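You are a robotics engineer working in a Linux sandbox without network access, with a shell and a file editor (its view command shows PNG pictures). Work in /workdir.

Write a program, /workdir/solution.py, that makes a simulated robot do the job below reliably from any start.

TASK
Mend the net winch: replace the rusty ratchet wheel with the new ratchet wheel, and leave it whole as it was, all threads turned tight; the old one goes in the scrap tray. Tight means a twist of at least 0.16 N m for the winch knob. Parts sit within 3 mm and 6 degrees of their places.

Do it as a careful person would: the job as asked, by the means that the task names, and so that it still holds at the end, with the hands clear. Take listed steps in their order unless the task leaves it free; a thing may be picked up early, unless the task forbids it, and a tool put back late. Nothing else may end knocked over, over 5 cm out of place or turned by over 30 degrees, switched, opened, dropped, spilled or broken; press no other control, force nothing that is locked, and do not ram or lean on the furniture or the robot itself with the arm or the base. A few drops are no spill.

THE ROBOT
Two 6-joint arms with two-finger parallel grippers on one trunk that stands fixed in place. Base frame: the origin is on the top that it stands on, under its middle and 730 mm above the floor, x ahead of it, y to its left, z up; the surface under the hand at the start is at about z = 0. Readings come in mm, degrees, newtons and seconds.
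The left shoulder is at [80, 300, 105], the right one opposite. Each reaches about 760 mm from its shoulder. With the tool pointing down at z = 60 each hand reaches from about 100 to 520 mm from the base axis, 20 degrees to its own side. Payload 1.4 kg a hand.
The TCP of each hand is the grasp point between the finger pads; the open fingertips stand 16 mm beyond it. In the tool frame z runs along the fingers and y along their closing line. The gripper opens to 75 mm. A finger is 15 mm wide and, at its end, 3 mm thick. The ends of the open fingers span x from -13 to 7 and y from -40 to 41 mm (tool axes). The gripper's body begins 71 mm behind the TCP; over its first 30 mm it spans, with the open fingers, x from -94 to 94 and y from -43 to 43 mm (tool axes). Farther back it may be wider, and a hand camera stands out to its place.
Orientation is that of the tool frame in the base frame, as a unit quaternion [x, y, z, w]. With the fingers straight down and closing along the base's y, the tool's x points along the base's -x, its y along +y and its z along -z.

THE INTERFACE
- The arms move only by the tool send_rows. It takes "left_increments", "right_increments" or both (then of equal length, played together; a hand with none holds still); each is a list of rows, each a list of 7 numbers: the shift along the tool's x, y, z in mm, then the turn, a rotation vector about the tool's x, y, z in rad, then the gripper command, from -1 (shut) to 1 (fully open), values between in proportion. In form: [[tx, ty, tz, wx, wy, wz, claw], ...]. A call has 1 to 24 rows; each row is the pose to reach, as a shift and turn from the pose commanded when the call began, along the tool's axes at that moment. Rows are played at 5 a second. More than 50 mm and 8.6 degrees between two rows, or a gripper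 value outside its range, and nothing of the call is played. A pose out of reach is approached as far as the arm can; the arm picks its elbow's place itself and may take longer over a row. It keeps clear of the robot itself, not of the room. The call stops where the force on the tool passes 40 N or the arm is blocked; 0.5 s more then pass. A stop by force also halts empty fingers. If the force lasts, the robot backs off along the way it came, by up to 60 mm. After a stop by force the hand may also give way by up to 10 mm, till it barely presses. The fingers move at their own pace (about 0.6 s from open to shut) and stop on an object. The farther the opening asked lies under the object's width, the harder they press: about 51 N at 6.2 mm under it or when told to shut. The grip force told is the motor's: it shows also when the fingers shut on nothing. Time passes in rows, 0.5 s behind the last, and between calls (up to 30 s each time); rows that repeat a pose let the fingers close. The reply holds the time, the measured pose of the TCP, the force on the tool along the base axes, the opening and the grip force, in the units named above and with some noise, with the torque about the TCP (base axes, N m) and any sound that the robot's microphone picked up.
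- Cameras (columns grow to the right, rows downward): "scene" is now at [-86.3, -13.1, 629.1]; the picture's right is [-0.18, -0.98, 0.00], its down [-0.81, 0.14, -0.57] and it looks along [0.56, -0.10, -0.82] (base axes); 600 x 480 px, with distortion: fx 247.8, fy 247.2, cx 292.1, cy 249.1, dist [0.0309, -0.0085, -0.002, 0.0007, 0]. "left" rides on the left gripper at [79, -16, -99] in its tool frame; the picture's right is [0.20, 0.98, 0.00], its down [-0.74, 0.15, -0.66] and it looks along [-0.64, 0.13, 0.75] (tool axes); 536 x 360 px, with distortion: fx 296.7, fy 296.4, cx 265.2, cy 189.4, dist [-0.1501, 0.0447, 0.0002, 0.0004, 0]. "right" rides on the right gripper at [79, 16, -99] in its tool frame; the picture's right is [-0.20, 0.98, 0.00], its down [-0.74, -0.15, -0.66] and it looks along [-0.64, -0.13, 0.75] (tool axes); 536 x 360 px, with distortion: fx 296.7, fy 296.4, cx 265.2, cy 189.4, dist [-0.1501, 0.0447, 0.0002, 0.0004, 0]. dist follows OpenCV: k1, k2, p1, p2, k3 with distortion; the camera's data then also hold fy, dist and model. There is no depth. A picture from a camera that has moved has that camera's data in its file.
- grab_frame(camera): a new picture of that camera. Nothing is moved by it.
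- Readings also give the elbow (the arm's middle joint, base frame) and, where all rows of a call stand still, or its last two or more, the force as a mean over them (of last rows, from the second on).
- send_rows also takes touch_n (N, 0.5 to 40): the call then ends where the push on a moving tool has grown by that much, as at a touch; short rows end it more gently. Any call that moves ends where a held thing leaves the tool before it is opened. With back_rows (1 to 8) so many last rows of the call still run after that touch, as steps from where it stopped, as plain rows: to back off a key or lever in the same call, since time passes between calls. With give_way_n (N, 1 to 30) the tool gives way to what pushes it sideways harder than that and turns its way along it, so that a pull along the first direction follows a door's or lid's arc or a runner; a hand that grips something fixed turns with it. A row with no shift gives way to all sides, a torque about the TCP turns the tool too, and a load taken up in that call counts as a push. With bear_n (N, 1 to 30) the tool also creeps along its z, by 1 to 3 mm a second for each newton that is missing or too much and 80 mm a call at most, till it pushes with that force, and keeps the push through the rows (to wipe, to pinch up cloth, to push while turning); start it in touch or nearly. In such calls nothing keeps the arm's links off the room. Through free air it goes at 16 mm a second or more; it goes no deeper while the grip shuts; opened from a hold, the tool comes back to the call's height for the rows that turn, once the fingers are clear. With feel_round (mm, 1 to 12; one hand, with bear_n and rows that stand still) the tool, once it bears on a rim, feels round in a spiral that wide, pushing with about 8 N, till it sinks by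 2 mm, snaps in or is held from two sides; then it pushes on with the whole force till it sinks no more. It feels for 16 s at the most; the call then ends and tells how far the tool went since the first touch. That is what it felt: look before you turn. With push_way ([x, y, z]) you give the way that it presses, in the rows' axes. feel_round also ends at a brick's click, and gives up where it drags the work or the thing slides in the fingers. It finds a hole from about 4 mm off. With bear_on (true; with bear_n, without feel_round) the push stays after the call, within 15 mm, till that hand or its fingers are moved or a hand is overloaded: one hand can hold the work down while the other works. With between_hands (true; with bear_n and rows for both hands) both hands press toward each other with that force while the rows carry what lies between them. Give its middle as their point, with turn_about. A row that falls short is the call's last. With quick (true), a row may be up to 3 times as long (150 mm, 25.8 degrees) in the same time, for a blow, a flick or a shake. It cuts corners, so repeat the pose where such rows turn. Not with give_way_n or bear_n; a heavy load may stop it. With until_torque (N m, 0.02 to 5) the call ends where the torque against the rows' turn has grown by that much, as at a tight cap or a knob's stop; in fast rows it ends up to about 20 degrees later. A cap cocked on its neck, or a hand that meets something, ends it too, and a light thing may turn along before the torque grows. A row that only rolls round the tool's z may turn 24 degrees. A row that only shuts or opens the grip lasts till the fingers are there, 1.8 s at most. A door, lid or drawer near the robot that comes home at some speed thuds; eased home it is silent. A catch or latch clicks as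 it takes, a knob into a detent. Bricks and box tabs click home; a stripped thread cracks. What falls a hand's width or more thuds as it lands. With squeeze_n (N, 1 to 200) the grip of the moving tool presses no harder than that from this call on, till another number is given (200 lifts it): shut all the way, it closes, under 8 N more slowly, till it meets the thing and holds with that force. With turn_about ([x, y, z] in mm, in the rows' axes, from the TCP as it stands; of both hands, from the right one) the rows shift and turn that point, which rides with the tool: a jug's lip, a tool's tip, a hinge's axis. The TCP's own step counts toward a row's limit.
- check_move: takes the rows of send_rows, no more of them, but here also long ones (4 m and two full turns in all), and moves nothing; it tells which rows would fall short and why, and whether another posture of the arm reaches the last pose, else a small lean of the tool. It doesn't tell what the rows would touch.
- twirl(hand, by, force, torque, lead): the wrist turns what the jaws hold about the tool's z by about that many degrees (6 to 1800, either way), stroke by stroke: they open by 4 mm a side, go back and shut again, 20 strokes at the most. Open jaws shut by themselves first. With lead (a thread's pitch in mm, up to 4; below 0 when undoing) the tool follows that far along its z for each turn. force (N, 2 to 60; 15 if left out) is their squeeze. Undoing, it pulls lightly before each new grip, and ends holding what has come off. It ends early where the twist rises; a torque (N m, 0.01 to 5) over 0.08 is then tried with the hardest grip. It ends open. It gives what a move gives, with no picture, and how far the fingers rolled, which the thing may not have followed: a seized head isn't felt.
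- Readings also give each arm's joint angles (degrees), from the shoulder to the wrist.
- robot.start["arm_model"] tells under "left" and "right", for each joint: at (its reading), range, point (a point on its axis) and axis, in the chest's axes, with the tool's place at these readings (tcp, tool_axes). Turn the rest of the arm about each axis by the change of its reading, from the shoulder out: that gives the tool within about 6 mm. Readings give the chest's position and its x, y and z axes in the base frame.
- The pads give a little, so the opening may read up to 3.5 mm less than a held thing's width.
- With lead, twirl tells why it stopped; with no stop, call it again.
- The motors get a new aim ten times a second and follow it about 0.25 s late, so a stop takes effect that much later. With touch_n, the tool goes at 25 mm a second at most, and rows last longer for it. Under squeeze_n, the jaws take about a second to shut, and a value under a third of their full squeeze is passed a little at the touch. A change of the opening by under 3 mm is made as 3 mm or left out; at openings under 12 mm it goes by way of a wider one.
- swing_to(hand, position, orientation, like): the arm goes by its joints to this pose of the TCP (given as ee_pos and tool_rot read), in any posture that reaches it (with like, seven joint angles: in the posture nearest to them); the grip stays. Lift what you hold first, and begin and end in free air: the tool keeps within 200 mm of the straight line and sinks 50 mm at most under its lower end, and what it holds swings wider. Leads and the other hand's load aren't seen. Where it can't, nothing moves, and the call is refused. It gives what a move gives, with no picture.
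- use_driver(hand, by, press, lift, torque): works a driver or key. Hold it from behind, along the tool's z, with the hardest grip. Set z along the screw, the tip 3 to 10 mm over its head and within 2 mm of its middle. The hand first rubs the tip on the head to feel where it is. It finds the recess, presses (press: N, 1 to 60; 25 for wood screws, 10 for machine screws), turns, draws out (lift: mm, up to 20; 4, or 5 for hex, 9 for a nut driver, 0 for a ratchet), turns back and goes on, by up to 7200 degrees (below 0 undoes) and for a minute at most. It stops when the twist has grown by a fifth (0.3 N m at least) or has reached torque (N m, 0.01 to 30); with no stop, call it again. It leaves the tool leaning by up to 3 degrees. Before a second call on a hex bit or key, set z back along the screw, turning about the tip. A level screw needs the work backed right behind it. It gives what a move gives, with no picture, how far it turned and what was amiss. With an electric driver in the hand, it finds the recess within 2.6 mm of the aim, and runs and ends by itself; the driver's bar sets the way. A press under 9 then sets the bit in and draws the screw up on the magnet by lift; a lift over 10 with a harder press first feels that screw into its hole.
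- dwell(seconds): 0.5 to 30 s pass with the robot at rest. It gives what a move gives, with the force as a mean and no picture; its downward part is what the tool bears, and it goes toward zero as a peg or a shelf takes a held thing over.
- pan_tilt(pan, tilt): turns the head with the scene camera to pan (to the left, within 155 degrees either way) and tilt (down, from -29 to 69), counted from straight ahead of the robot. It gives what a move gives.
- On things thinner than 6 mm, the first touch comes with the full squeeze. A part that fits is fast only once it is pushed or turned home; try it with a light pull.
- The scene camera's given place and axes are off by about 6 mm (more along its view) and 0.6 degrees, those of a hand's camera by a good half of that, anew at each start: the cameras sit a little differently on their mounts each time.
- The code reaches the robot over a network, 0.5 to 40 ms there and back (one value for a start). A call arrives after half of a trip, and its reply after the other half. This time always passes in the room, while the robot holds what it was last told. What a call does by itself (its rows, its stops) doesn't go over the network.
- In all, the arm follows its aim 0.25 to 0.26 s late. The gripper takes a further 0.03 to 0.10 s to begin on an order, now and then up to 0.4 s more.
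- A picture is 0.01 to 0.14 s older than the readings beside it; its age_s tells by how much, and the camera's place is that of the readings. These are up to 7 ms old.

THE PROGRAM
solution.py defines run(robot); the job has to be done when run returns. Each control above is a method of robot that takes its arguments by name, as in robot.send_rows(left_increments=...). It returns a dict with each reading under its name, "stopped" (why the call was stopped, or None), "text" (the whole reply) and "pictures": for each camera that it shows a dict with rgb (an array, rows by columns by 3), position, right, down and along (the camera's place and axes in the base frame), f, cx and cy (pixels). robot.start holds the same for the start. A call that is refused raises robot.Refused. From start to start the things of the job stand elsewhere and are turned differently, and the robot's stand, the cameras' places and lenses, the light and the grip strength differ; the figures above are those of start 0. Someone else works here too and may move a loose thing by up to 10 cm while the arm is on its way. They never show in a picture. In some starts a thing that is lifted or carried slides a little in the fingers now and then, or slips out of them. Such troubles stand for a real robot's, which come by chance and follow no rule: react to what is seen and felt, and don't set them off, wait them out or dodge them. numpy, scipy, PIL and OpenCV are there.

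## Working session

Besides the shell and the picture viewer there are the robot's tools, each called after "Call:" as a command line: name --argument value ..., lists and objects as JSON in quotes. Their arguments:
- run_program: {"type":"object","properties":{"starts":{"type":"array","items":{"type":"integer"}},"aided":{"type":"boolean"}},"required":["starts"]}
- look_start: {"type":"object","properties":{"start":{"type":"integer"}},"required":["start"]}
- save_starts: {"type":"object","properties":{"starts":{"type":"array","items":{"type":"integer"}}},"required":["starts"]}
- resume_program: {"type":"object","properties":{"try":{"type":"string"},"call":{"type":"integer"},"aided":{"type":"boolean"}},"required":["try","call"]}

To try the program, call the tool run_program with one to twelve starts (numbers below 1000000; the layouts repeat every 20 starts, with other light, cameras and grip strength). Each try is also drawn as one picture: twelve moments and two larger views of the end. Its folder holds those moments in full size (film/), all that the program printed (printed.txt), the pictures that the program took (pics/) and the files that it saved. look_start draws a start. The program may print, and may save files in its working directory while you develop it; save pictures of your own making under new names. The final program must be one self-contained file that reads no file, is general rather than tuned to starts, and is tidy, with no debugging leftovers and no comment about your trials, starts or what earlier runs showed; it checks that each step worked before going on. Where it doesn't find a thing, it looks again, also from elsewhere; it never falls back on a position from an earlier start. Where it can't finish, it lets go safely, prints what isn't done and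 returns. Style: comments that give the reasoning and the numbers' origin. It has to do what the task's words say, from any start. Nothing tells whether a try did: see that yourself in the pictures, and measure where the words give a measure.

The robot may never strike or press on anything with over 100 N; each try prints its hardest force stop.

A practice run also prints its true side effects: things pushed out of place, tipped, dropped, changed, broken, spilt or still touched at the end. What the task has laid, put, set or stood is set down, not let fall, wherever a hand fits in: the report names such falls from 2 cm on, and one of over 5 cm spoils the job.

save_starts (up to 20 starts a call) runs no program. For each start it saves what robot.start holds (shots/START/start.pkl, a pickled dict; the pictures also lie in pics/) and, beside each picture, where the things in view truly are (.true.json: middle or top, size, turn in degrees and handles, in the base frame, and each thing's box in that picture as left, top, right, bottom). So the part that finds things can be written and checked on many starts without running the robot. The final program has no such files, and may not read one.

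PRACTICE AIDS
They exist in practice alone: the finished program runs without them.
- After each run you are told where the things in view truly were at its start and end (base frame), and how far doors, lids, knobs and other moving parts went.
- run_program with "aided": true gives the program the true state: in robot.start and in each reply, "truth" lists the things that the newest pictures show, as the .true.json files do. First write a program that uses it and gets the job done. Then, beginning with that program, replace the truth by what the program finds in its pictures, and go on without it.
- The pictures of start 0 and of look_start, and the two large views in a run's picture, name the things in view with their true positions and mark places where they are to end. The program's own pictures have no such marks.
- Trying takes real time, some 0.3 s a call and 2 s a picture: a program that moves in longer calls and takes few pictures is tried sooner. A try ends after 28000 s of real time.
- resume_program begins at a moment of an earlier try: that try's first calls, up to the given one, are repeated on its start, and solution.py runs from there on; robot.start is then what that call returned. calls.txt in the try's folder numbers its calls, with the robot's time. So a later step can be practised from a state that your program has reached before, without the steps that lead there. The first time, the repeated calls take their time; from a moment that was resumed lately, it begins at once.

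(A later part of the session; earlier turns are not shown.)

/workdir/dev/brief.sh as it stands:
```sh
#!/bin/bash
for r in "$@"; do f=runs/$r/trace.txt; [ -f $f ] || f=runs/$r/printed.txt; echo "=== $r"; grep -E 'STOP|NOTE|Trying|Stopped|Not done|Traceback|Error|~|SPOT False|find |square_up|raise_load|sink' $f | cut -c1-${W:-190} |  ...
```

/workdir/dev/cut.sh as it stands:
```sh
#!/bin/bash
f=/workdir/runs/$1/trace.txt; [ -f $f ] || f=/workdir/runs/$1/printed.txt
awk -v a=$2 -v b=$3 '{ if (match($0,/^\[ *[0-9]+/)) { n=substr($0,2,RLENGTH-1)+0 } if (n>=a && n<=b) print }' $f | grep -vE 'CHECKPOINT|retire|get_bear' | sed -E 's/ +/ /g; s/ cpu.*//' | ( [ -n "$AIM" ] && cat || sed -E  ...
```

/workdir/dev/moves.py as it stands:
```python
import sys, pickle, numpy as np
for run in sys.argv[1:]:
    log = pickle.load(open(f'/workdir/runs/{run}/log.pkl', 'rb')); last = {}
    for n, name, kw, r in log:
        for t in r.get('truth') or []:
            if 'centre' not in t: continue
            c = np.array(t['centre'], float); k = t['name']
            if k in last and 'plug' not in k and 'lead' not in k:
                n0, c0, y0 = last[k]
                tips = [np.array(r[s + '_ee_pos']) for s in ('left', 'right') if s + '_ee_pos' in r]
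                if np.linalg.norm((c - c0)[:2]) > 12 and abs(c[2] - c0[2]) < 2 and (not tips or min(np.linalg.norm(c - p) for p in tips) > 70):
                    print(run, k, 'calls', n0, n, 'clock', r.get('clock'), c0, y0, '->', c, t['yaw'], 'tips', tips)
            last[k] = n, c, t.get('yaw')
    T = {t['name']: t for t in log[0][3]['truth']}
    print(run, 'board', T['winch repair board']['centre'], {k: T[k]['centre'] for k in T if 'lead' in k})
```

Call:
run_program --starts '[14,35,31,10,1,42,43,44,45,46,48,53]' --aided true

```text
start 14: the program ran to its end; ended at 382 s after 251 calls; force stops 0; side effects: none; picture: runs/022_start14/film.png
truly, at the start (base frame, mm): winch plate middle [310.0, -143.0, 71.0], turned -55.0 degrees; new ratchet wheel middle [285.0, -390.0, 21.0], turned 141.0 degrees; strap drum middle [298.0, -127.0, 77.0], turned -55.0 degrees; winch crank middle [319.0, -155.0, 117.0], turned -55.0 degrees; winch knob middle [298.0, -127.0, 122.0], turned -55.0 degrees; rusty ratchet wheel middle [298.0, -127.0, 45.0], turned -55.0 degrees; winch scrap top [295.0, 61.0, 15.0], turned -92.0 degrees; blue lead middle [383.0, 320.0, 3.0]; yellow lead middle [383.0, 380.0, 3.0]; winch repair board middle [335.0, -186.0, 5.0], turned -92.0 degrees; red lead middle [383.0, 440.0, 3.0]; blue plug middle [213.0, 304.0, 7.0], turned 90.0 degrees; blue plug middle [213.0, 336.0, 7.0], turned 90.0 degrees; yellow plug middle [213.0, 364.0, 7.0], turned 90.0 degrees; yellow plug middle [213.0, 396.0, 7.0], turned 90.0 degrees; winch leaflet middle [632.0, -172.0, 133.0], turned -91.0 degrees
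truly, at the end (base frame, mm): winch plate middle [309.0, -142.0, 71.0], turned -55.0 degrees; new ratchet wheel middle [298.0, -126.0, 45.0], turned -145.0 degrees; strap drum middle [298.0, -126.0, 77.0], turned -56.0 degrees; winch crank middle [318.0, -155.0, 117.0], turned -55.0 degrees; winch knob middle [298.0, -126.0, 122.0], turned 65.0 degrees; rusty ratchet wheel middle [297.0, 64.0, 25.0], turned -33.0 degrees; winch scrap top [295.0, 61.0, 15.0], turned -92.0 degrees; blue plug middle [213.0, 304.0, 7.0], turned 90.0 degrees; blue plug middle [213.0, 336.0, 7.0], turned 90.0 degrees; yellow plug middle [213.0, 364.0, 7.0], turned 90.0 degrees; yellow plug middle [213.0, 396.0, 7.0], turned 90.0 degrees; blue lead middle [383.0, 320.0, 3.0]; yellow lead middle [383.0, 380.0, 3.0]; red plug middle [213.0, 424.0, 7.0], turned 90.0 degrees; red plug middle [213.0, 456.0, 7.0], turned 90.0 degrees; red lead middle [383.0, 440.0, 3.0]
The winch is mended.
real time 797 s, cpu 19 s, calls 251

start 35: the program ran to its end; ended at 396 s after 263 calls; force stops 0; side effects: none; picture: runs/022_start35/film.png
truly, at the start (base frame, mm): winch plate middle [321.0, -153.0, 71.0], turned -94.0 degrees; new ratchet wheel middle [159.0, -114.0, 21.0], turned 67.0 degrees; strap drum middle [322.0, -133.0, 77.0], turned -94.0 degrees; winch crank middle [320.0, -168.0, 117.0], turned -94.0 degrees; winch knob middle [322.0, -133.0, 122.0], turned -94.0 degrees; rusty ratchet wheel middle [322.0, -133.0, 45.0], turned -94.0 degrees; winch scrap top [240.0, 163.0, 15.0], turned -91.0 degrees; blue lead middle [333.0, 420.0, 3.0]; yellow lead middle [333.0, 480.0, 3.0]; scrap tray middle [240.0, 163.0, 25.0], turned -91.0 degrees; winch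 leaflet middle [566.0, -120.0, 133.0], turned -91.0 degrees; winch repair board middle [287.0, -83.0, 5.0], turned -91.0 degrees; red lead middle [333.0, 540.0, 3.0]; yellow plug middle [163.0, 464.0, 7.0], turned 90.0 degrees; yellow plug middle [163.0, 496.0, 7.0], turned 90.0 degrees; red plug middle [163.0, 524.0, 7.0], turned 90.0 degrees
truly, at the end (base frame, mm): winch plate middle [321.0, -153.0, 71.0], turned -94.0 degrees; new ratchet wheel middle [322.0, -133.0, 45.0], turned 87.0 degrees; strap drum middle [322.0, -133.0, 77.0], turned -94.0 degrees; winch crank middle [319.0, -168.0, 117.0], turned -94.0 degrees; winch knob middle [322.0, -133.0, 122.0], turned -133.0 degrees; rusty ratchet wheel middle [250.0, 157.0, 25.0], turned -64.0 degrees; winch scrap top [240.0, 163.0, 15.0], turned -91.0 degrees; blue lead middle [333.0, 420.0, 3.0]; blue plug middle [163.0, 404.0, 7.0], turned 90.0 degrees; blue plug middle [163.0, 436.0, 7.0], turned 90.0 degrees; yellow plug middle [163.0, 464.0, 7.0], turned 90.0 degrees; yellow lead middle [333.0, 480.0, 3.0]; yellow plug middle [163.0, 496.0, 7.0], turned 90.0 degrees; red lead middle [333.0, 540.0, 3.0]; scrap tray middle [240.0, 163.0, 25.0], turned -91.0 degrees; winch repair board middle [287.0, -83.0, 5.0], turned -91.0 degrees
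The winch is mended.
real time 831 s, cpu 19 s, calls 263

start 31: the program ran to its end; ended at 466 s after 330 calls; force stops 1, the hardest at 40 N; side effects: none; picture: runs/022_start31/film.png
truly, at the start (base frame, mm): winch plate middle [324.0, -11.0, 71.0], turned -98.0 degrees; new ratchet wheel middle [312.0, -258.0, 21.0], turned 79.0 degrees; strap drum middle [327.0, 9.0, 77.0], turned -98.0 degrees; winch crank middle [322.0, -26.0, 117.0], turned -98.0 degrees; winch knob middle [327.0, 9.0, 122.0], turned -98.0 degrees; rusty ratchet wheel middle [327.0, 9.0, 45.0], turned -98.0 degrees; winch scrap top [302.0, 226.0, 15.0], turned -94.0 degrees; scrap tray middle [302.0, 226.0, 25.0], turned -94.0 degrees; blue lead middle [383.0, 520.0, 3.0]; blue plug middle [213.0, 504.0, 7.0], turned 90.0 degrees; winch repair board middle [334.0, -22.0, 5.0], turned -94.0 degrees; yellow lead middle [383.0, 580.0, 3.0]; blue plug middle [213.0, 536.0, 7.0], turned 90.0 degrees; yellow plug middle [213.0, 564.0, 7.0], turned 90.0 degrees; winch leaflet middle [627.0, 23.0, 133.0], turned -89.0 degrees; red lead middle [383.0, 640.0, 3.0]
truly, at the end (base frame, mm): winch plate middle [324.0, -10.0, 71.0], turned -98.0 degrees; new ratchet wheel middle [328.0, 9.0, 45.0], turned 172.0 degrees; strap drum middle [328.0, 9.0, 77.0], turned -97.0 degrees; winch crank middle [323.0, -26.0, 117.0], turned -98.0 degrees; winch knob middle [327.0, 9.0, 122.0], turned 13.0 degrees; rusty ratchet wheel middle [303.0, 224.0, 25.0], turned -105.0 degrees; winch scrap top [315.0, 225.0, 15.0], turned -95.0 degrees; blue plug middle [213.0, 504.0, 7.0], turned 90.0 degrees; blue plug middle [213.0, 536.0, 7.0], turned 90.0 degrees; scrap tray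 middle [315.0, 225.0, 25.0], turned -95.0 degrees; blue lead middle [383.0, 520.0, 3.0]; yellow lead middle [383.0, 580.0, 3.0]; red lead middle [383.0, 640.0, 3.0]; winch repair board middle [334.0, -22.0, 5.0], turned -94.0 degrees
Trying again: the fingers do not get hold of the drum
The winch is mended.
real time 863 s, cpu 25 s, calls 330

start 10: the program ran to its end; ended at 389 s after 261 calls; force stops 0; side effects: none; picture: runs/022_start10/film.png
truly, at the start (base frame, mm): winch plate middle [283.0, 3.0, 71.0], turned -103.0 degrees; new ratchet wheel middle [232.0, -213.0, 21.0], turned 22.0 degrees; strap drum middle [288.0, 22.0, 77.0], turned -103.0 degrees; winch crank middle [280.0, -12.0, 117.0], turned -103.0 degrees; winch knob middle [288.0, 22.0, 122.0], turned -103.0 degrees; rusty ratchet wheel middle [288.0, 22.0, 45.0], turned -103.0 degrees; winch scrap top [278.0, 222.0, 15.0], turned -89.0 degrees; scrap tray middle [278.0, 222.0, 25.0], turned -89.0 degrees; blue lead middle [383.0, 470.0, 3.0]; yellow lead middle [383.0, 530.0, 3.0]; blue plug middle [213.0, 486.0, 7.0], turned 90.0 degrees; yellow plug middle [213.0, 514.0, 7.0], turned 90.0 degrees; winch repair board middle [331.0, -22.0, 5.0], turned -89.0 degrees; red lead middle [383.0, 590.0, 3.0]; yellow plug middle [213.0, 546.0, 7.0], turned 90.0 degrees; red plug middle [213.0, 574.0, 7.0], turned 90.0 degrees
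truly, at the end (base frame, mm): winch plate middle [283.0, 3.0, 71.0], turned -103.0 degrees; new ratchet wheel middle [288.0, 22.0, 45.0], turned -13.0 degrees; strap drum middle [288.0, 23.0, 77.0], turned -104.0 degrees; winch crank middle [280.0, -12.0, 117.0], turned -103.0 degrees; winch knob middle [288.0, 23.0, 122.0], turned 152.0 degrees; rusty ratchet wheel middle [286.0, 222.0, 25.0], turned -107.0 degrees; winch scrap top [279.0, 222.0, 15.0], turned -89.0 degrees; blue plug middle [213.0, 454.0, 7.0], turned 90.0 degrees; blue plug middle [213.0, 486.0, 7.0], turned 90.0 degrees; yellow plug middle [213.0, 514.0, 7.0], turned 90.0 degrees; blue lead middle [383.0, 470.0, 3.0]; scrap tray middle [279.0, 222.0, 25.0], turned -89.0 degrees; yellow lead middle [383.0, 530.0, 3.0]; red lead middle [383.0, 590.0, 3.0]; winch repair board middle [331.0, -22.0, 5.0], turned -89.0 degrees
The winch is mended.
real time 789 s, cpu 18 s, calls 261

start 1: the program ran to its end; ended at 439 s after 304 calls; force stops 0; side effects: none; picture: runs/022_start1/film.png
truly, at the start (base frame, mm): winch plate middle [281.0, -135.0, 71.0], turned -104.0 degrees; new ratchet wheel middle [261.0, -350.0, 21.0], turned -108.0 degrees; strap drum middle [285.0, -116.0, 77.0], turned -104.0 degrees; winch crank middle [277.0, -150.0, 117.0], turned -104.0 degrees; winch knob middle [285.0, -116.0, 122.0], turned -104.0 degrees; rusty ratchet wheel middle [285.0, -116.0, 45.0], turned -104.0 degrees; winch scrap top [238.0, 120.0, 15.0], turned -90.0 degrees; blue lead middle [333.0, 370.0, 3.0]; yellow lead middle [333.0, 430.0, 3.0]; winch repair board middle [288.0, -125.0, 5.0], turned -90.0 degrees; red lead middle [333.0, 490.0, 3.0]; winch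 leaflet middle [567.0, -115.0, 133.0], turned -91.0 degrees; scrap tray middle [238.0, 120.0, 25.0], turned -90.0 degrees; blue plug middle [163.0, 354.0, 7.0], turned 90.0 degrees; red plug middle [163.0, 474.0, 7.0], turned 90.0 degrees; red plug middle [163.0, 506.0, 7.0], turned 90.0 degrees
truly, at the end (base frame, mm): winch plate middle [281.0, -135.0, 71.0], turned -104.0 degrees; new ratchet wheel middle [285.0, -115.0, 45.0], turned -103.0 degrees; strap drum middle [286.0, -115.0, 77.0], turned -104.0 degrees; winch crank middle [278.0, -149.0, 117.0], turned -104.0 degrees; winch knob middle [285.0, -116.0, 122.0], turned 149.0 degrees; rusty ratchet wheel middle [241.0, 118.0, 25.0], turned -45.0 degrees; winch scrap top [238.0, 120.0, 15.0], turned -90.0 degrees; yellow lead middle [333.0, 430.0, 3.0]; blue lead middle [333.0, 370.0, 3.0]; yellow plug middle [163.0, 414.0, 7.0], turned 90.0 degrees; blue plug middle [163.0, 386.0, 7.0], turned 90.0 degrees; yellow plug middle [163.0, 446.0, 7.0], turned 90.0 degrees; blue plug middle [163.0, 354.0, 7.0], turned 90.0 degrees; red lead middle [333.0, 490.0, 3.0]; red plug middle [163.0, 474.0, 7.0], turned 90.0 degrees; scrap tray middle [238.0, 120.0, 25.0], turned -90.0 degrees
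The winch is mended.
real time 914 s, cpu 22 s, calls 304

start 42: the program ran to its end; ended at 371 s after 233 calls; force stops 0; side effects: none; picture: runs/022_start42/film.png
truly, at the start (base frame, mm): winch plate middle [341.0, 36.0, 71.0], turned -83.0 degrees; new ratchet wheel middle [310.0, -226.0, 21.0], turned -132.0 degrees; strap drum middle [339.0, 56.0, 77.0], turned -83.0 degrees; winch crank middle [343.0, 21.0, 117.0], turned -83.0 degrees; winch knob middle [339.0, 56.0, 122.0], turned -83.0 degrees; rusty ratchet wheel middle [339.0, 56.0, 45.0], turned -83.0 degrees; winch scrap top [287.0, 264.0, 15.0], turned -90.0 degrees; scrap tray middle [287.0, 264.0, 25.0], turned -90.0 degrees; blue lead middle [383.0, 520.0, 3.0]; winch leaflet middle [630.0, 124.0, 133.0], turned -88.0 degrees; blue plug middle [213.0, 504.0, 7.0], turned 90.0 degrees; winch repair board middle [337.0, 19.0, 5.0], turned -90.0 degrees; yellow lead middle [383.0, 580.0, 3.0]; blue plug middle [213.0, 536.0, 7.0], turned 90.0 degrees; yellow plug middle [213.0, 564.0, 7.0], turned 90.0 degrees; red lead middle [383.0, 640.0, 3.0]
truly, at the end (base frame, mm): winch plate middle [341.0, 37.0, 71.0], turned -83.0 degrees; new ratchet wheel middle [338.0, 57.0, 45.0], turned -174.0 degrees; strap drum middle [338.0, 57.0, 77.0], turned -86.0 degrees; winch crank middle [341.0, 23.0, 117.0], turned -86.0 degrees; winch knob middle [338.0, 57.0, 122.0], turned 39.0 degrees; rusty ratchet wheel middle [294.0, 265.0, 25.0], turned -8.0 degrees; winch scrap top [287.0, 265.0, 15.0], turned -90.0 degrees; blue plug middle [213.0, 504.0, 7.0], turned 90.0 degrees; scrap tray middle [287.0, 265.0, 25.0], turned -90.0 degrees; blue plug middle [213.0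, 536.0, 7.0], turned 90.0 degrees; blue lead middle [383.0, 520.0, 3.0]; yellow lead middle [383.0, 580.0, 3.0]; red lead middle [383.0, 640.0, 3.0]; winch repair board middle [337.0, 20.0, 5.0], turned -90.0 degrees
The winch is mended.
real time 752 s, cpu 19 s, calls 233

start 43: the program ran to its end; ended at 375 s after 251 calls; force stops 0; side effects: none; picture: runs/022_start43/film.png
truly, at the start (base frame, mm): winch plate middle [326.0, 33.0, 71.0], turned -76.0 degrees; new ratchet wheel middle [240.0, -174.0, 21.0], turned 45.0 degrees; strap drum middle [321.0, 52.0, 77.0], turned -76.0 degrees; winch crank middle [329.0, 18.0, 117.0], turned -76.0 degrees; winch knob middle [321.0, 52.0, 122.0], turned -76.0 degrees; rusty ratchet wheel middle [321.0, 52.0, 45.0], turned -76.0 degrees; winch scrap top [296.0, 218.0, 15.0], turned -92.0 degrees; scrap tray middle [296.0, 218.0, 25.0], turned -92.0 degrees; blue lead middle [383.0, 470.0, 3.0]; yellow lead middle [383.0, 530.0, 3.0]; blue plug middle [213.0, 486.0, 7.0], turned 90.0 degrees; winch repair board middle [335.0, -28.0, 5.0], turned -92.0 degrees; yellow plug middle [213.0, 514.0, 7.0], turned 90.0 degrees; red lead middle [383.0, 590.0, 3.0]; yellow plug middle [213.0, 546.0, 7.0], turned 90.0 degrees; winch leaflet middle [623.0, -46.0, 133.0], turned -92.0 degrees
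truly, at the end (base frame, mm): winch plate middle [326.0, 33.0, 71.0], turned -76.0 degrees; new ratchet wheel middle [321.0, 52.0, 45.0], turned 14.0 degrees; strap drum middle [321.0, 52.0, 77.0], turned -77.0 degrees; winch crank middle [330.0, 19.0, 117.0], turned -76.0 degrees; winch knob middle [321.0, 53.0, 122.0], turned 65.0 degrees; rusty ratchet wheel middle [301.0, 216.0, 25.0], turned -20.0 degrees; winch scrap top [296.0, 218.0, 15.0], turned -92.0 degrees; blue plug middle [213.0, 454.0, 7.0], turned 90.0 degrees; blue plug middle [213.0, 486.0, 7.0], turned 90.0 degrees; yellow plug middle [213.0, 514.0, 7.0], turned 90.0 degrees; blue lead middle [383.0, 470.0, 3.0]; scrap tray middle [296.0, 218.0, 25.0], turned -92.0 degrees; yellow lead middle [383.0, 530.0, 3.0]; red lead middle [383.0, 590.0, 3.0]; winch repair board middle [335.0, -28.0, 5.0], turned -92.0 degrees
The winch is mended.
real time 806 s, cpu 18 s, calls 251

start 44: the program ran to its end; ended at 415 s after 283 calls; force stops 0; side effects: none; picture: runs/022_start44/film.png
truly, at the start (base frame, mm): winch plate middle [320.0, 60.0, 71.0], turned -47.0 degrees; new ratchet wheel middle [225.0, -169.0, 21.0], turned -16.0 degrees; strap drum middle [306.0, 75.0, 77.0], turned -47.0 degrees; winch crank middle [330.0, 49.0, 117.0], turned -47.0 degrees; winch knob middle [306.0, 75.0, 122.0], turned -47.0 degrees; rusty ratchet wheel middle [306.0, 75.0, 45.0], turned -47.0 degrees; winch scrap top [280.0, 255.0, 15.0], turned -89.0 degrees; scrap tray middle [280.0, 255.0, 25.0], turned -89.0 degrees; blue lead middle [383.0, 520.0, 3.0]; blue plug middle [213.0, 504.0, 7.0], turned 90.0 degrees; yellow lead middle [383.0, 580.0, 3.0]; winch repair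 board middle [334.0, 11.0, 5.0], turned -89.0 degrees; winch leaflet middle [610.0, 54.0, 133.0], turned -89.0 degrees; blue plug middle [213.0, 536.0, 7.0], turned 90.0 degrees; yellow plug middle [213.0, 564.0, 7.0], turned 90.0 degrees; red lead middle [383.0, 640.0, 3.0]
truly, at the end (base frame, mm): winch plate middle [319.0, 59.0, 71.0], turned -46.0 degrees; new ratchet wheel middle [305.0, 74.0, 45.0], turned -47.0 degrees; strap drum middle [306.0, 74.0, 77.0], turned -47.0 degrees; winch crank middle [329.0, 48.0, 117.0], turned -47.0 degrees; winch knob middle [305.0, 74.0, 122.0], turned 32.0 degrees; rusty ratchet wheel middle [282.0, 256.0, 25.0], turned -11.0 degrees; winch scrap top [280.0, 255.0, 15.0], turned -89.0 degrees; blue plug middle [213.0, 504.0, 7.0], turned 90.0 degrees; scrap tray middle [280.0, 255.0, 25.0], turned -89.0 degrees; blue plug middle [213.0, 536.0, 7.0], turned 90.0 degrees; blue lead middle [383.0, 520.0, 3.0]; yellow lead middle [383.0, 580.0, 3.0]; red lead middle [383.0, 640.0, 3.0]; winch repair board middle [334.0, 11.0, 5.0], turned -89.0 degrees
Trying again: the drum has slipped from the left hand
The winch is mended.
real time 847 s, cpu 20 s, calls 283

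start 45: the program ran to its end; ended at 389 s after 244 calls; force stops 0; side effects: none; picture: runs/022_start45/film.png
truly, at the start (base frame, mm): winch plate middle [299.0, -9.0, 71.0], turned -37.0 degrees; new ratchet wheel middle [292.0, -187.0, 21.0], turned 18.0 degrees; strap drum middle [283.0, 3.0, 77.0], turned -37.0 degrees; winch crank middle [311.0, -18.0, 117.0], turned -37.0 degrees; winch knob middle [283.0, 3.0, 122.0], turned -37.0 degrees; rusty ratchet wheel middle [283.0, 3.0, 45.0], turned -37.0 degrees; winch scrap top [279.0, 204.0, 15.0], turned -89.0 degrees; scrap tray middle [279.0, 204.0, 25.0], turned -89.0 degrees; blue lead middle [383.0, 520.0, 3.0]; winch repair board middle [335.0, -39.0, 5.0], turned -89.0 degrees; blue plug middle [213.0, 504.0, 7.0], turned 90.0 degrees; yellow lead middle [383.0, 580.0, 3.0]; blue plug middle [213.0, 536.0, 7.0], turned 90.0 degrees; yellow plug middle [213.0, 564.0, 7.0], turned 90.0 degrees; winch leaflet middle [622.0, 11.0, 133.0], turned -87.0 degrees; red lead middle [383.0, 640.0, 3.0]
truly, at the end (base frame, mm): winch plate middle [299.0, -9.0, 71.0], turned -37.0 degrees; new ratchet wheel middle [284.0, 4.0, 45.0], turned 54.0 degrees; strap drum middle [284.0, 3.0, 77.0], turned -36.0 degrees; winch crank middle [312.0, -18.0, 117.0], turned -37.0 degrees; winch knob middle [283.0, 3.0, 122.0], turned 97.0 degrees; rusty ratchet wheel middle [283.0, 202.0, 25.0], turned -23.0 degrees; winch scrap top [279.0, 204.0, 15.0], turned -89.0 degrees; blue plug middle [213.0, 504.0, 7.0], turned 90.0 degrees; blue plug middle [213.0, 536.0, 7.0], turned 90.0 degrees; blue lead middle [383.0, 520.0, 3.0]; yellow plug middle [213.0, 564.0, 7.0], turned 90.0 degrees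; scrap tray middle [279.0, 204.0, 25.0], turned -89.0 degrees; yellow lead middle [383.0, 580.0, 3.0]; red lead middle [383.0, 640.0, 3.0]; winch repair board middle [335.0, -39.0, 5.0], turned -89.0 degrees
The winch is mended.
real time 808 s, cpu 18 s, calls 244

start 46: the program ran to its end; ended at 410 s after 265 calls; force stops 0; side effects: none; picture: runs/022_start46/film.png
truly, at the start (base frame, mm): winch plate middle [366.0, -12.0, 71.0], turned -51.0 degrees; new ratchet wheel middle [240.0, -183.0, 21.0], turned -108.0 degrees; strap drum middle [353.0, 4.0, 77.0], turned -51.0 degrees; winch crank middle [375.0, -23.0, 117.0], turned -51.0 degrees; winch knob middle [353.0, 4.0, 122.0], turned -51.0 degrees; rusty ratchet wheel middle [353.0, 4.0, 45.0], turned -51.0 degrees; winch scrap top [286.0, 226.0, 15.0], turned -90.0 degrees; scrap tray middle [286.0, 226.0, 25.0], turned -90.0 degrees; blue lead middle [383.0, 520.0, 3.0]; blue plug middle [213.0, 504.0, 7.0], turned 90.0 degrees; winch repair board middle [338.0, -19.0, 5.0], turned -90.0 degrees; yellow lead middle [383.0, 580.0, 3.0]; blue plug middle [213.0, 536.0, 7.0], turned 90.0 degrees; yellow plug middle [213.0, 564.0, 7.0], turned 90.0 degrees; winch leaflet middle [624.0, -10.0, 133.0], turned -88.0 degrees; red lead middle [383.0, 640.0, 3.0]
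truly, at the end (base frame, mm): winch plate middle [365.0, -12.0, 71.0], turned -51.0 degrees; new ratchet wheel middle [353.0, 3.0, 45.0], turned -141.0 degrees; strap drum middle [353.0, 3.0, 77.0], turned -51.0 degrees; winch crank middle [375.0, -24.0, 117.0], turned -51.0 degrees; winch knob middle [353.0, 4.0, 122.0], turned -15.0 degrees; rusty ratchet wheel middle [289.0, 226.0, 25.0], turned -16.0 degrees; winch scrap top [286.0, 226.0, 15.0], turned -90.0 degrees; blue plug middle [213.0, 504.0, 7.0], turned 90.0 degrees; scrap tray middle [286.0, 226.0, 25.0], turned -90.0 degrees; blue lead middle [383.0, 520.0, 3.0]; yellow lead middle [383.0, 580.0, 3.0]; red lead middle [383.0, 640.0, 3.0]; winch repair board middle [338.0, -19.0, 5.0], turned -90.0 degrees
Trying again: the drum has slipped from the left hand
The winch is mended.
real time 830 s, cpu 19 s, calls 265

start 48: the program ran to its end; ended at 407 s after 259 calls; force stops 0; side effects: none; picture: runs/022_start48/film.png
truly, at the start (base frame, mm): winch plate middle [363.0, -26.0, 71.0], turned -133.0 degrees; new ratchet wheel middle [228.0, -185.0, 21.0], turned 13.0 degrees; strap drum middle [377.0, -11.0, 77.0], turned -133.0 degrees; winch crank middle [353.0, -37.0, 117.0], turned -133.0 degrees; winch knob middle [377.0, -11.0, 122.0], turned -133.0 degrees; rusty ratchet wheel middle [377.0, -11.0, 45.0], turned -133.0 degrees; winch scrap top [288.0, 170.0, 15.0], turned -90.0 degrees; blue lead middle [383.0, 420.0, 3.0]; scrap tray middle [288.0, 170.0, 25.0], turned -90.0 degrees; yellow lead middle [383.0, 480.0, 3.0]; winch leaflet middle [621.0, -185.0, 133.0], turned -90.0 degrees; winch repair board middle [338.0, -75.0, 5.0], turned -90.0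 degrees; red lead middle [383.0, 540.0, 3.0]; yellow plug middle [213.0, 496.0, 7.0], turned 90.0 degrees; red plug middle [213.0, 524.0, 7.0], turned 90.0 degrees; red plug middle [213.0, 556.0, 7.0], turned 90.0 degrees
truly, at the end (base frame, mm): winch plate middle [364.0, -25.0, 71.0], turned -133.0 degrees; new ratchet wheel middle [378.0, -10.0, 45.0], turned 47.0 degrees; strap drum middle [378.0, -11.0, 77.0], turned -133.0 degrees; winch crank middle [354.0, -37.0, 117.0], turned -132.0 degrees; winch knob middle [378.0, -10.0, 122.0], turned -64.0 degrees; rusty ratchet wheel middle [292.0, 169.0, 25.0], turned -119.0 degrees; winch scrap top [288.0, 170.0, 15.0], turned -90.0 degrees; blue plug middle [213.0, 404.0, 7.0], turned 90.0 degrees; blue plug middle [213.0, 436.0, 7.0], turned 90.0 degrees; yellow plug middle [213.0, 464.0, 7.0], turned 90.0 degrees; yellow plug middle [213.0, 496.0, 7.0], turned 90.0 degrees; blue lead middle [383.0, 420.0, 3.0]; red plug middle [213.0, 524.0, 7.0], turned 90.0 degrees; yellow lead middle [383.0, 480.0, 3.0]; red lead middle [383.0, 540.0, 3.0]; scrap tray middle [288.0, 170.0, 25.0], turned -90.0 degrees
The winch is mended.
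real time 804 s, cpu 20 s, calls 259

start 53: the program ran to its end; ended at 370 s after 249 calls; force stops 0; side effects: none; picture: runs/022_start53/film.png
truly, at the start (base frame, mm): winch plate middle [348.0, 54.0, 71.0], turned -62.0 degrees; new ratchet wheel middle [204.0, -192.0, 21.0], turned 57.0 degrees; strap drum middle [338.0, 72.0, 77.0], turned -62.0 degrees; winch crank middle [355.0, 40.0, 117.0], turned -62.0 degrees; winch knob middle [338.0, 72.0, 122.0], turned -62.0 degrees; rusty ratchet wheel middle [338.0, 72.0, 45.0], turned -62.0 degrees; winch scrap top [293.0, 261.0, 15.0], turned -91.0 degrees; scrap tray middle [293.0, 261.0, 25.0], turned -91.0 degrees; blue lead middle [383.0, 520.0, 3.0]; blue plug middle [213.0, 504.0, 7.0], turned 90.0 degrees; winch repair board middle [336.0, 15.0, 5.0], turned -91.0 degrees; yellow lead middle [383.0, 580.0, 3.0]; blue plug middle [213.0, 536.0, 7.0], turned 90.0 degrees; winch leaflet middle [633.0, 43.0, 133.0], turned -89.0 degrees; yellow plug middle [213.0, 564.0, 7.0], turned 90.0 degrees; red lead middle [383.0, 640.0, 3.0]
truly, at the end (base frame, mm): winch plate middle [348.0, 54.0, 71.0], turned -62.0 degrees; new ratchet wheel middle [339.0, 73.0, 45.0], turned 118.0 degrees; strap drum middle [338.0, 73.0, 77.0], turned -62.0 degrees; winch crank middle [355.0, 42.0, 117.0], turned -62.0 degrees; winch knob middle [338.0, 72.0, 122.0], turned 6.0 degrees; rusty ratchet wheel middle [298.0, 262.0, 25.0], turned -11.0 degrees; winch scrap top [293.0, 261.0, 15.0], turned -91.0 degrees; blue plug middle [213.0, 504.0, 7.0], turned 90.0 degrees; scrap tray middle [293.0, 261.0, 25.0], turned -91.0 degrees; blue lead middle [383.0, 520.0, 3.0]; yellow lead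 middle [383.0, 580.0, 3.0]; red lead middle [383.0, 640.0, 3.0]; winch repair board middle [336.0, 15.0, 5.0], turned -91.0 degrees
The winch is mended.
real time 781 s, cpu 18 s, calls 249
```

```bash
cd /workdir && N=30 dev/brief.sh 022_start31 022_start1 022_start44 022_start46 022_start42 022_start45; python3 dev/moves.py 022_start31 022_start1 022_start44 022_start46 2>&1 | tail -20
```

```text
=== 022_start31
   [103] STOP stopped in row 2 (left hand): the force on the tool passed its limit at 40 N (the readings are from after the stop); the commanded pose is now the measured one
   [103] NOTE stops so far : 1, the hardest at 40 N
   [103] NOTE stopped in row 2 (left hand) : the force on the tool passed its limit at 40 N (the readings are from after the stop); the commanded pose is now the measured one
   [104] NOTE stops so far : 1, the hardest at 40 N
   [105] NOTE stops so far : 1, the hardest at 40 N
   [108] NOTE stops so far : 1, the hardest at 40 N
   [110] NOTE stops so far : 1, the hardest at 40 N
   [112] NOTE stops so far : 1, the hardest at 40 N
   [114] NOTE stops so far : 1, the hardest at 40 N
   [115] NOTE stops so far : 1, the hardest at 40 N
   [116] NOTE stops so far : 1, the hardest at 40 N
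   [117] NOTE stops so far : 1, the hardest at 40 N
   [118] NOTE stops so far : 1, the hardest at 40 N
   [119] NOTE stops so far : 1, the hardest at 40 N
   [121] NOTE stops so far : 1, the hardest at 40 N
   [123] NOTE stops so far : 1, the hardest at 40 N
   [126] NOTE stops so far : 1, the hardest at 40 N
   [127] NOTE stops so far : 1, the hardest at 40 N
   [130] NOTE stops so far : 1, the hardest at 40 N
   [131] NOTE stops so far : 1, the hardest at 40 N
   [132] NOTE stops so far : 1, the hardest at 40 N
   [133] NOTE stops so far : 1, the hardest at 40 N
   [135] NOTE stops so far : 1, the hardest at 40 N
   [136] NOTE stops so far : 1, the hardest at 40 N
   [138] NOTE stops so far : 1, the hardest at 40 N
   [139] NOTE stops so far : 1, the hardest at 40 N
   [140] NOTE stops so far : 1, the hardest at 40 N
   [141] NOTE stops so far : 1, the hardest at 40 N
[143 225s]      square_up new wheel
   [145] NOTE stops so far : 1, the hardest at 40 N
=== 022_start1
   [103] NOTE right hand out of reach, approached as far as the arm can : row 2 (row 2: the arm would meet the robot's body; short by 6.0 mm and 0.0 degrees)
   [106] NOTE right hand out of reach, approached as far as the arm can : row 2 (row 2: the arm would meet the robot's body; short by 12.0 mm and 0.0 degrees)
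   [113] NOTE right hand out of reach, approached as far as the arm can : row 2 (row 2: the arm would meet the robot's body; short by 8.0 mm and 0.0 degrees)
   [116] NOTE right hand out of reach, approached as far as the arm can : row 2 (row 2: the arm would meet the robot's body; short by 12.0 mm and 0.0 degrees)
[150 222s]      square_up new wheel
[187 264s]      square_up drum
=== 022_start44
[124 193s]      square_up new wheel
   [134] STOP stopped in row 5 (left hand): the held thing left the tool; the commanded pose is now the measured one
   [134] NOTE stopped in row 5 (left hand) : the held thing left the tool; the commanded pose is now the measured one
Trying again: the drum has slipped from the left hand
[174 249s]      square_up drum
=== 022_start46
   [60] STOP stopped in row 8 (left hand): the held thing left the tool; the commanded pose is now the measured one
   [60] NOTE stopped in row 8 (left hand) : the held thing left the tool; the commanded pose is now the measured one
Trying again: the drum has slipped from the left hand
[140 217s]      square_up new wheel
[177 257s]      square_up drum
=== 022_start42
[116 190s]      square_up new wheel
[151 230s]      square_up drum
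=== 022_start45
[118 196s]      square_up new wheel
[155 239s]      square_up drum
022_start31 board [334.0, -22.0, 5.0] {'blue lead': [383.0, 520.0, 3.0], 'yellow lead': [383.0, 580.0, 3.0], 'red lead': [383.0, 640.0, 3.0]}
022_start1 board [288.0, -125.0, 5.0] {'blue lead': [333.0, 370.0, 3.0], 'yellow lead': [333.0, 430.0, 3.0], 'red lead': [333.0, 490.0, 3.0]}
022_start44 board [334.0, 11.0, 5.0] {'blue lead': [383.0, 520.0, 3.0], 'yellow lead': [383.0, 580.0, 3.0], 'red lead': [383.0, 640.0, 3.0]}
022_start46 board [338.0, -19.0, 5.0] {'blue lead': [383.0, 520.0, 3.0], 'yellow lead': [383.0, 580.0, 3.0], 'red lead': [383.0, 640.0, 3.0]}
```

```bash
cd /workdir && dev/cut.sh 022_start31 88 135 220 | grep -v "stops so far"
```

```text
[ 88 168s] LOOK l d(0.8 -1.2 0.1) r(-0.2 -0.1 0.2) drum:0.74 crank:0.41
[ 88 168s] drum (453.0 142.9 11.0)/-45.0/0.0 T-est (-4.0 -9.9 -0.6)/0/0
[ 88 168s] achieve rusty wheel tray
[ 88 168s] carry rusty wheel tray
[ 88 168s] take rusty wheel tray
[ 88 168s] approach rusty wheel tray
[ 88 168s] reach_for rusty wheel tray
[ 88 168s] travel left (304.0 23.0 105.4) . [[(311.2 21.4 90.9),.],[(318.4 19.8 76.4),.],[(325.6 18.3 61.9),.]]
[ 90 172s] . travel l tip (301.6 18.7 102.7) F (-2 4 -3) T (0.03 0.06 -0.06) o 74.9 
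[ 91 172s] LOOK l d(-3.0 -2.0 -1.3) r(0.3 0.3 -0.3) winch:0.65 rusty:0.50
[ 91 172s] winch (329.9 17.7 -0.0)/-98.2/0.0 T-est (-3.0 -8.9 0.0)/0/0
[ 91 172s] rusty (330.1 17.5 35.0)/-102.1/0.0 T-est (-2.1 -8.5 -0.4)/0/0
[ 92 173s] . move l tip (316.1 22.0 77.5) F (-0 -0 2) T (0.04 0.10 0.00) o 74.9 
[ 93 173s] LOOK l d(0.9 -0.3 0.4) r(0.1 -0.2 0.2) winch:0.66 rusty:0.49
[ 93 173s] winch (329.8 17.6 -0.0)/-98.3/0.0 T-est (-2.9 -8.8 0.0)/0/0
[ 93 173s] rusty (330.0 17.4 35.1)/-102.1/0.0 T-est (-2.0 -8.4 -0.5)/0/0
[ 94 174s] . move l tip (333.4 17.7 48.7) F (-1 -1 2) T (0.07 0.01 0.04) o 74.9 
[ 95 176s] . shut l tip (333.9 17.1 48.5) F (-0 -2 4) T (0.06 0.10 0.07) o 21.7 
[ 95 176s] take_off Grip(left rusty wheel off 90 tilt 27)
[ 95 176s] draw_off Grip(left rusty wheel off 90 tilt 27) -102.1 -102.1
[ 96 178s] . move l tip (334.4 18.3 153.6) F (-3 4 -5) T (-0.08 -0.07 0.03) o 21.7 rusty (330.6 19.2 140.1)/-102.1/0.6 T-est (-3.6 -9.1 -1.5)/0/1
[ 97 178s] LOOK l d(-0.1 -0.7 -0.5) r(0.1 0.0 0.1) winch:0.62 rusty:0.47
[ 97 178s] winch (329.8 17.7 -0.0)/-98.3/0.0 T-est (-3.0 -9.0 0.0)/0/0
[ 97 178s] rusty (329.8 18.6 139.5)/-102.4/1.0 T-est (-2.9 -8.4 -0.9)/0/1
[ 97 178s] set_down Grip(left rusty wheel off 90 tilt 27) tray
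[ 97 178s] bring_to_tray Grip(left rusty wheel off 90 tilt 27)
[ 97 178s] bring_over Grip(left rusty wheel off 90 tilt 27) [(305.4 234.2 15.0)] 45
[ 97 178s] travel left (309.7 233.2 73.7) . onward=[[(309.7 233.2 28.7),.]]
[ 99 180s] . travel l tip (307.4 236.8 71.8) F (2 -1 -0) T (0.01 0.06 0.04) o 21.7 rusty (303.0 237.8 58.1)/-103.9/0.7 T-est (-1.1 -8.7 -1.5)/-0/0
[100 180s] LOOK l d(1.3 -1.1 -0.1) r(0.1 -0.8 -0.1) rusty:0.41 scrap:0.67
[100 180s] rusty (304.1 236.8 58.1)/-104.1/0.6 T-est (-2.0 -7.7 -1.5)/0/0
[100 180s] scrap (305.5 233.4 11.1)/85.4/0.0 T-est (-3.5 -7.4 -0.1)/1/0
[101 182s] . move l tip (310.0 232.6 59.3) F (0 1 -0) T (0.03 0.04 0.02) o 21.7 rusty (305.3 233.8 45.8)/-105.1/0.5 T-est (-2.3 -7.7 -1.2)/1/1
[101 182s] lower left (305.5 233.4 15.1) -105.0
[102 184s] . move l tip (313.2 231.5 28.3) F (-2 0 8) T (0.07 0.35 0.04) o 21.7 rusty (308.7 232.6 14.8)/-105.4/0.7 T-est (-1.6 -8.6 -0.2)/0/0
[102 184s] let_go left
 [103] STOP stopped in row 2 (left hand): the force on the tool passed its limit at 40 N (the readings are from after the stop); the commanded pose is now the measured one
 [103] NOTE stopped in row 2 (left hand) : the force on the tool passed its limit at 40 N (the readings are from after the stop); the commanded pose is now the measured one
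[104 185s] . relax l tip (311.9 231.1 26.6) F (-0 -0 1) T (-0.10 -0.05 0.01) o 21.7 
[105 186s] . move l tip (286.6 237.9 80.6) F (0 1 -3) T (-0.03 -0.11 -0.05) o 74.9 
[106 186s] LOOK l d(-0.3 -0.4 -0.6) r(0.1 0.1 0.1) rusty:0.38
[106 186s] rusty (304.7 232.0 15.1)/-105.8/0.0 T-est (-1.7 -8.0 -0.5)/1/0
[106 186s] achieve new wheel winch
[106 186s] carry new wheel winch
[106 186s] take new wheel winch
[106 186s] approach new wheel winch
[106 186s] reach_for new wheel winch
[106 186s] travel left (277.6 401.3 160.0) .
[108 189s] . travel l tip (277.7 402.0 158.8) F (-4 -1 -4) T (0.08 -0.02 0.07) o 74.9 
[108 189s] travel right (288.4 -244.7 81.4) . [[(295.7 -245.5 66.9),.],[(303.1 -246.4 52.4),.],[(310.4 -247.2 37.9),.]]
[110 191s] . travel r tip (292.7 -245.5 81.1) F (4 0 2) T (0.03 0.11 0.01) o 74.9 
[111 191s] LOOK r d(-0.4 0.7 -0.6) r(0.2 0.1 0.0) new w:0.42
[111 191s] new w (316.2 -250.1 11.0)/78.4/0.0 T-est (-4.2 -8.9 -0.4)/1/0
[112 192s] . move r tip (306.4 -248.9 52.0) F (-0 0 2) T (0.01 0.10 0.06) o 74.9 
[113 192s] LOOK r d(0.2 0.5 -0.1) r(0.2 0.0 -0.1) new w:0.43
[113 192s] new w (315.8 -250.7 11.0)/78.1/0.0 T-est (-3.8 -8.3 -0.4)/1/0
[114 194s] . move r tip (322.5 -253.5 23.8) F (0 1 2) T (-0.03 0.05 -0.08) o 74.9 
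[115 196s] . nudge r tip (320.8 -252.4 22.6) F (3 2 1) T (-0.05 -0.08 0.03) o 74.9 
[116 196s] . nudge r tip (318.7 -251.4 21.7) F (2 3 0) T (-0.04 -0.07 -0.01) o 74.9 
[117 197s] . nudge r tip (317.4 -252.2 22.1) F (3 2 -0) T (-0.04 -0.07 -0.02) o 74.9 
[118 199s] . shut r tip (317.8 -251.7 23.2) F (4 2 0) T (-0.08 0.06 -0.07) o 21.7 
[119 200s] . move r tip (319.2 -252.3 47.7) F (-1 -1 -6) T (0.05 -0.04 0.07) o 21.7 new w (317.3 -251.8 35.5)/77.9/0.2 T-est (-4.3 -9.1 -0.9)/0/1
[119 200s] put_on Grip(right new wheel off 270 tilt 27)
[119 200s] thread_on Grip(right new wheel off 270 tilt 27) 171.7
[119 200s] travel right (330.1 19.7 159.2) .
[121 204s] . travel r tip (326.1 14.4 151.8) F (5 4 1) T (-0.08 0.04 -0.07) o 21.7 new w (325.6 12.1 139.6)/171.7/2.3 T-est (-0.8 -10.4 -2.0)/-1/2
[121 204s] watch left (329.8 17.7 -0.0)
[121 204s] travel left (226.2 126.2 150.0) .
[123 207s] . travel l tip (226.8 124.8 150.6) F (2 -1 3) T (0.03 0.04 -0.04) o 74.9 
[125 207s] LOOK r d(2.3 -1.7 -1.2) r(-0.4 -0.4 -0.2) l d(-0.6 2.5 -0.7) r(0.6 0.1 0.4) winch:0.55 new w:0.42
[125 207s] winch (329.6 17.6 -0.0)/-98.5/0.0 T-est (-2.7 -8.9 0.0)/0/0
[125 207s] new w (327.9 10.5 138.4)/171.4/2.0 T-est (-1.9 -7.8 -0.8)/-0/2
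[126 208s] . move r tip (329.3 17.2 148.1) F (6 3 1) T (-0.10 0.07 -0.03) o 21.7 new w (328.8 15.1 135.9)/171.7/0.9 T-est (-1.8 -9.3 -0.3)/0/1
[127 209s] . move r tip (329.8 18.1 144.0) F (6 4 0) T (-0.09 0.04 -0.07) o 21.7 new w (329.3 16.2 131.7)/172.0/0.3 T-est (-3.4 -7.3 -1.1)/0/1
[129 209s] LOOK r d(-0.7 0.3 -0.1) r(-0.1 -0.0 0.0) l d(0.2 -0.1 0.1) r(-0.0 -0.0 0.0) winch:0.58 new w:0.42
[129 209s] winch (329.8 17.4 -0.0)/-98.6/0.0 T-est (-2.9 -8.7 0.0)/1/0
[129 209s] new w (328.6 16.5 131.7)/171.9/0.5 T-est (-2.6 -7.5 -1.1)/0/1
[130 210s] . nudge r tip (329.2 18.7 144.3) F (2 3 -3) T (-0.07 0.02 -0.06) o 21.7 new w (328.8 16.7 132.1)/172.0/0.4 T-est (-2.8 -7.7 -0.5)/0/0
[131 211s] . nudge r tip (329.9 19.4 144.6) F (3 2 -1) T (-0.10 0.06 0.00) o 21.7 new w (329.5 17.4 132.4)/171.9/0.2 T-est (-2.5 -7.5 -0.8)/0/0
[132 212s] . move r tip (330.5 19.1 131.2) F (5 5 0) T (-0.08 0.00 0.04) o 21.7 new w (330.1 17.2 119.0)/171.7/0.2 T-est (-2.1 -8.2 -0.4)/0/0
[133 214s] . move r tip (330.4 19.2 118.9) F (4 5 -1) T (-0.13 0.02 0.01) o 21.7 new w (330.0 17.3 106.7)/171.6/0.2 T-est (-2.0 -8.3 -1.1)/0/0
[133 214s] travel left (277.6 401.3 160.0) .
[135 217s] . travel l tip (276.4 401.2 159.5) F (-3 -1 -3) T (0.07 -0.01 0.09) o 74.9 
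[135 217s] slide_home Grip(right new wheel off 270 tilt 27) 171.7
```

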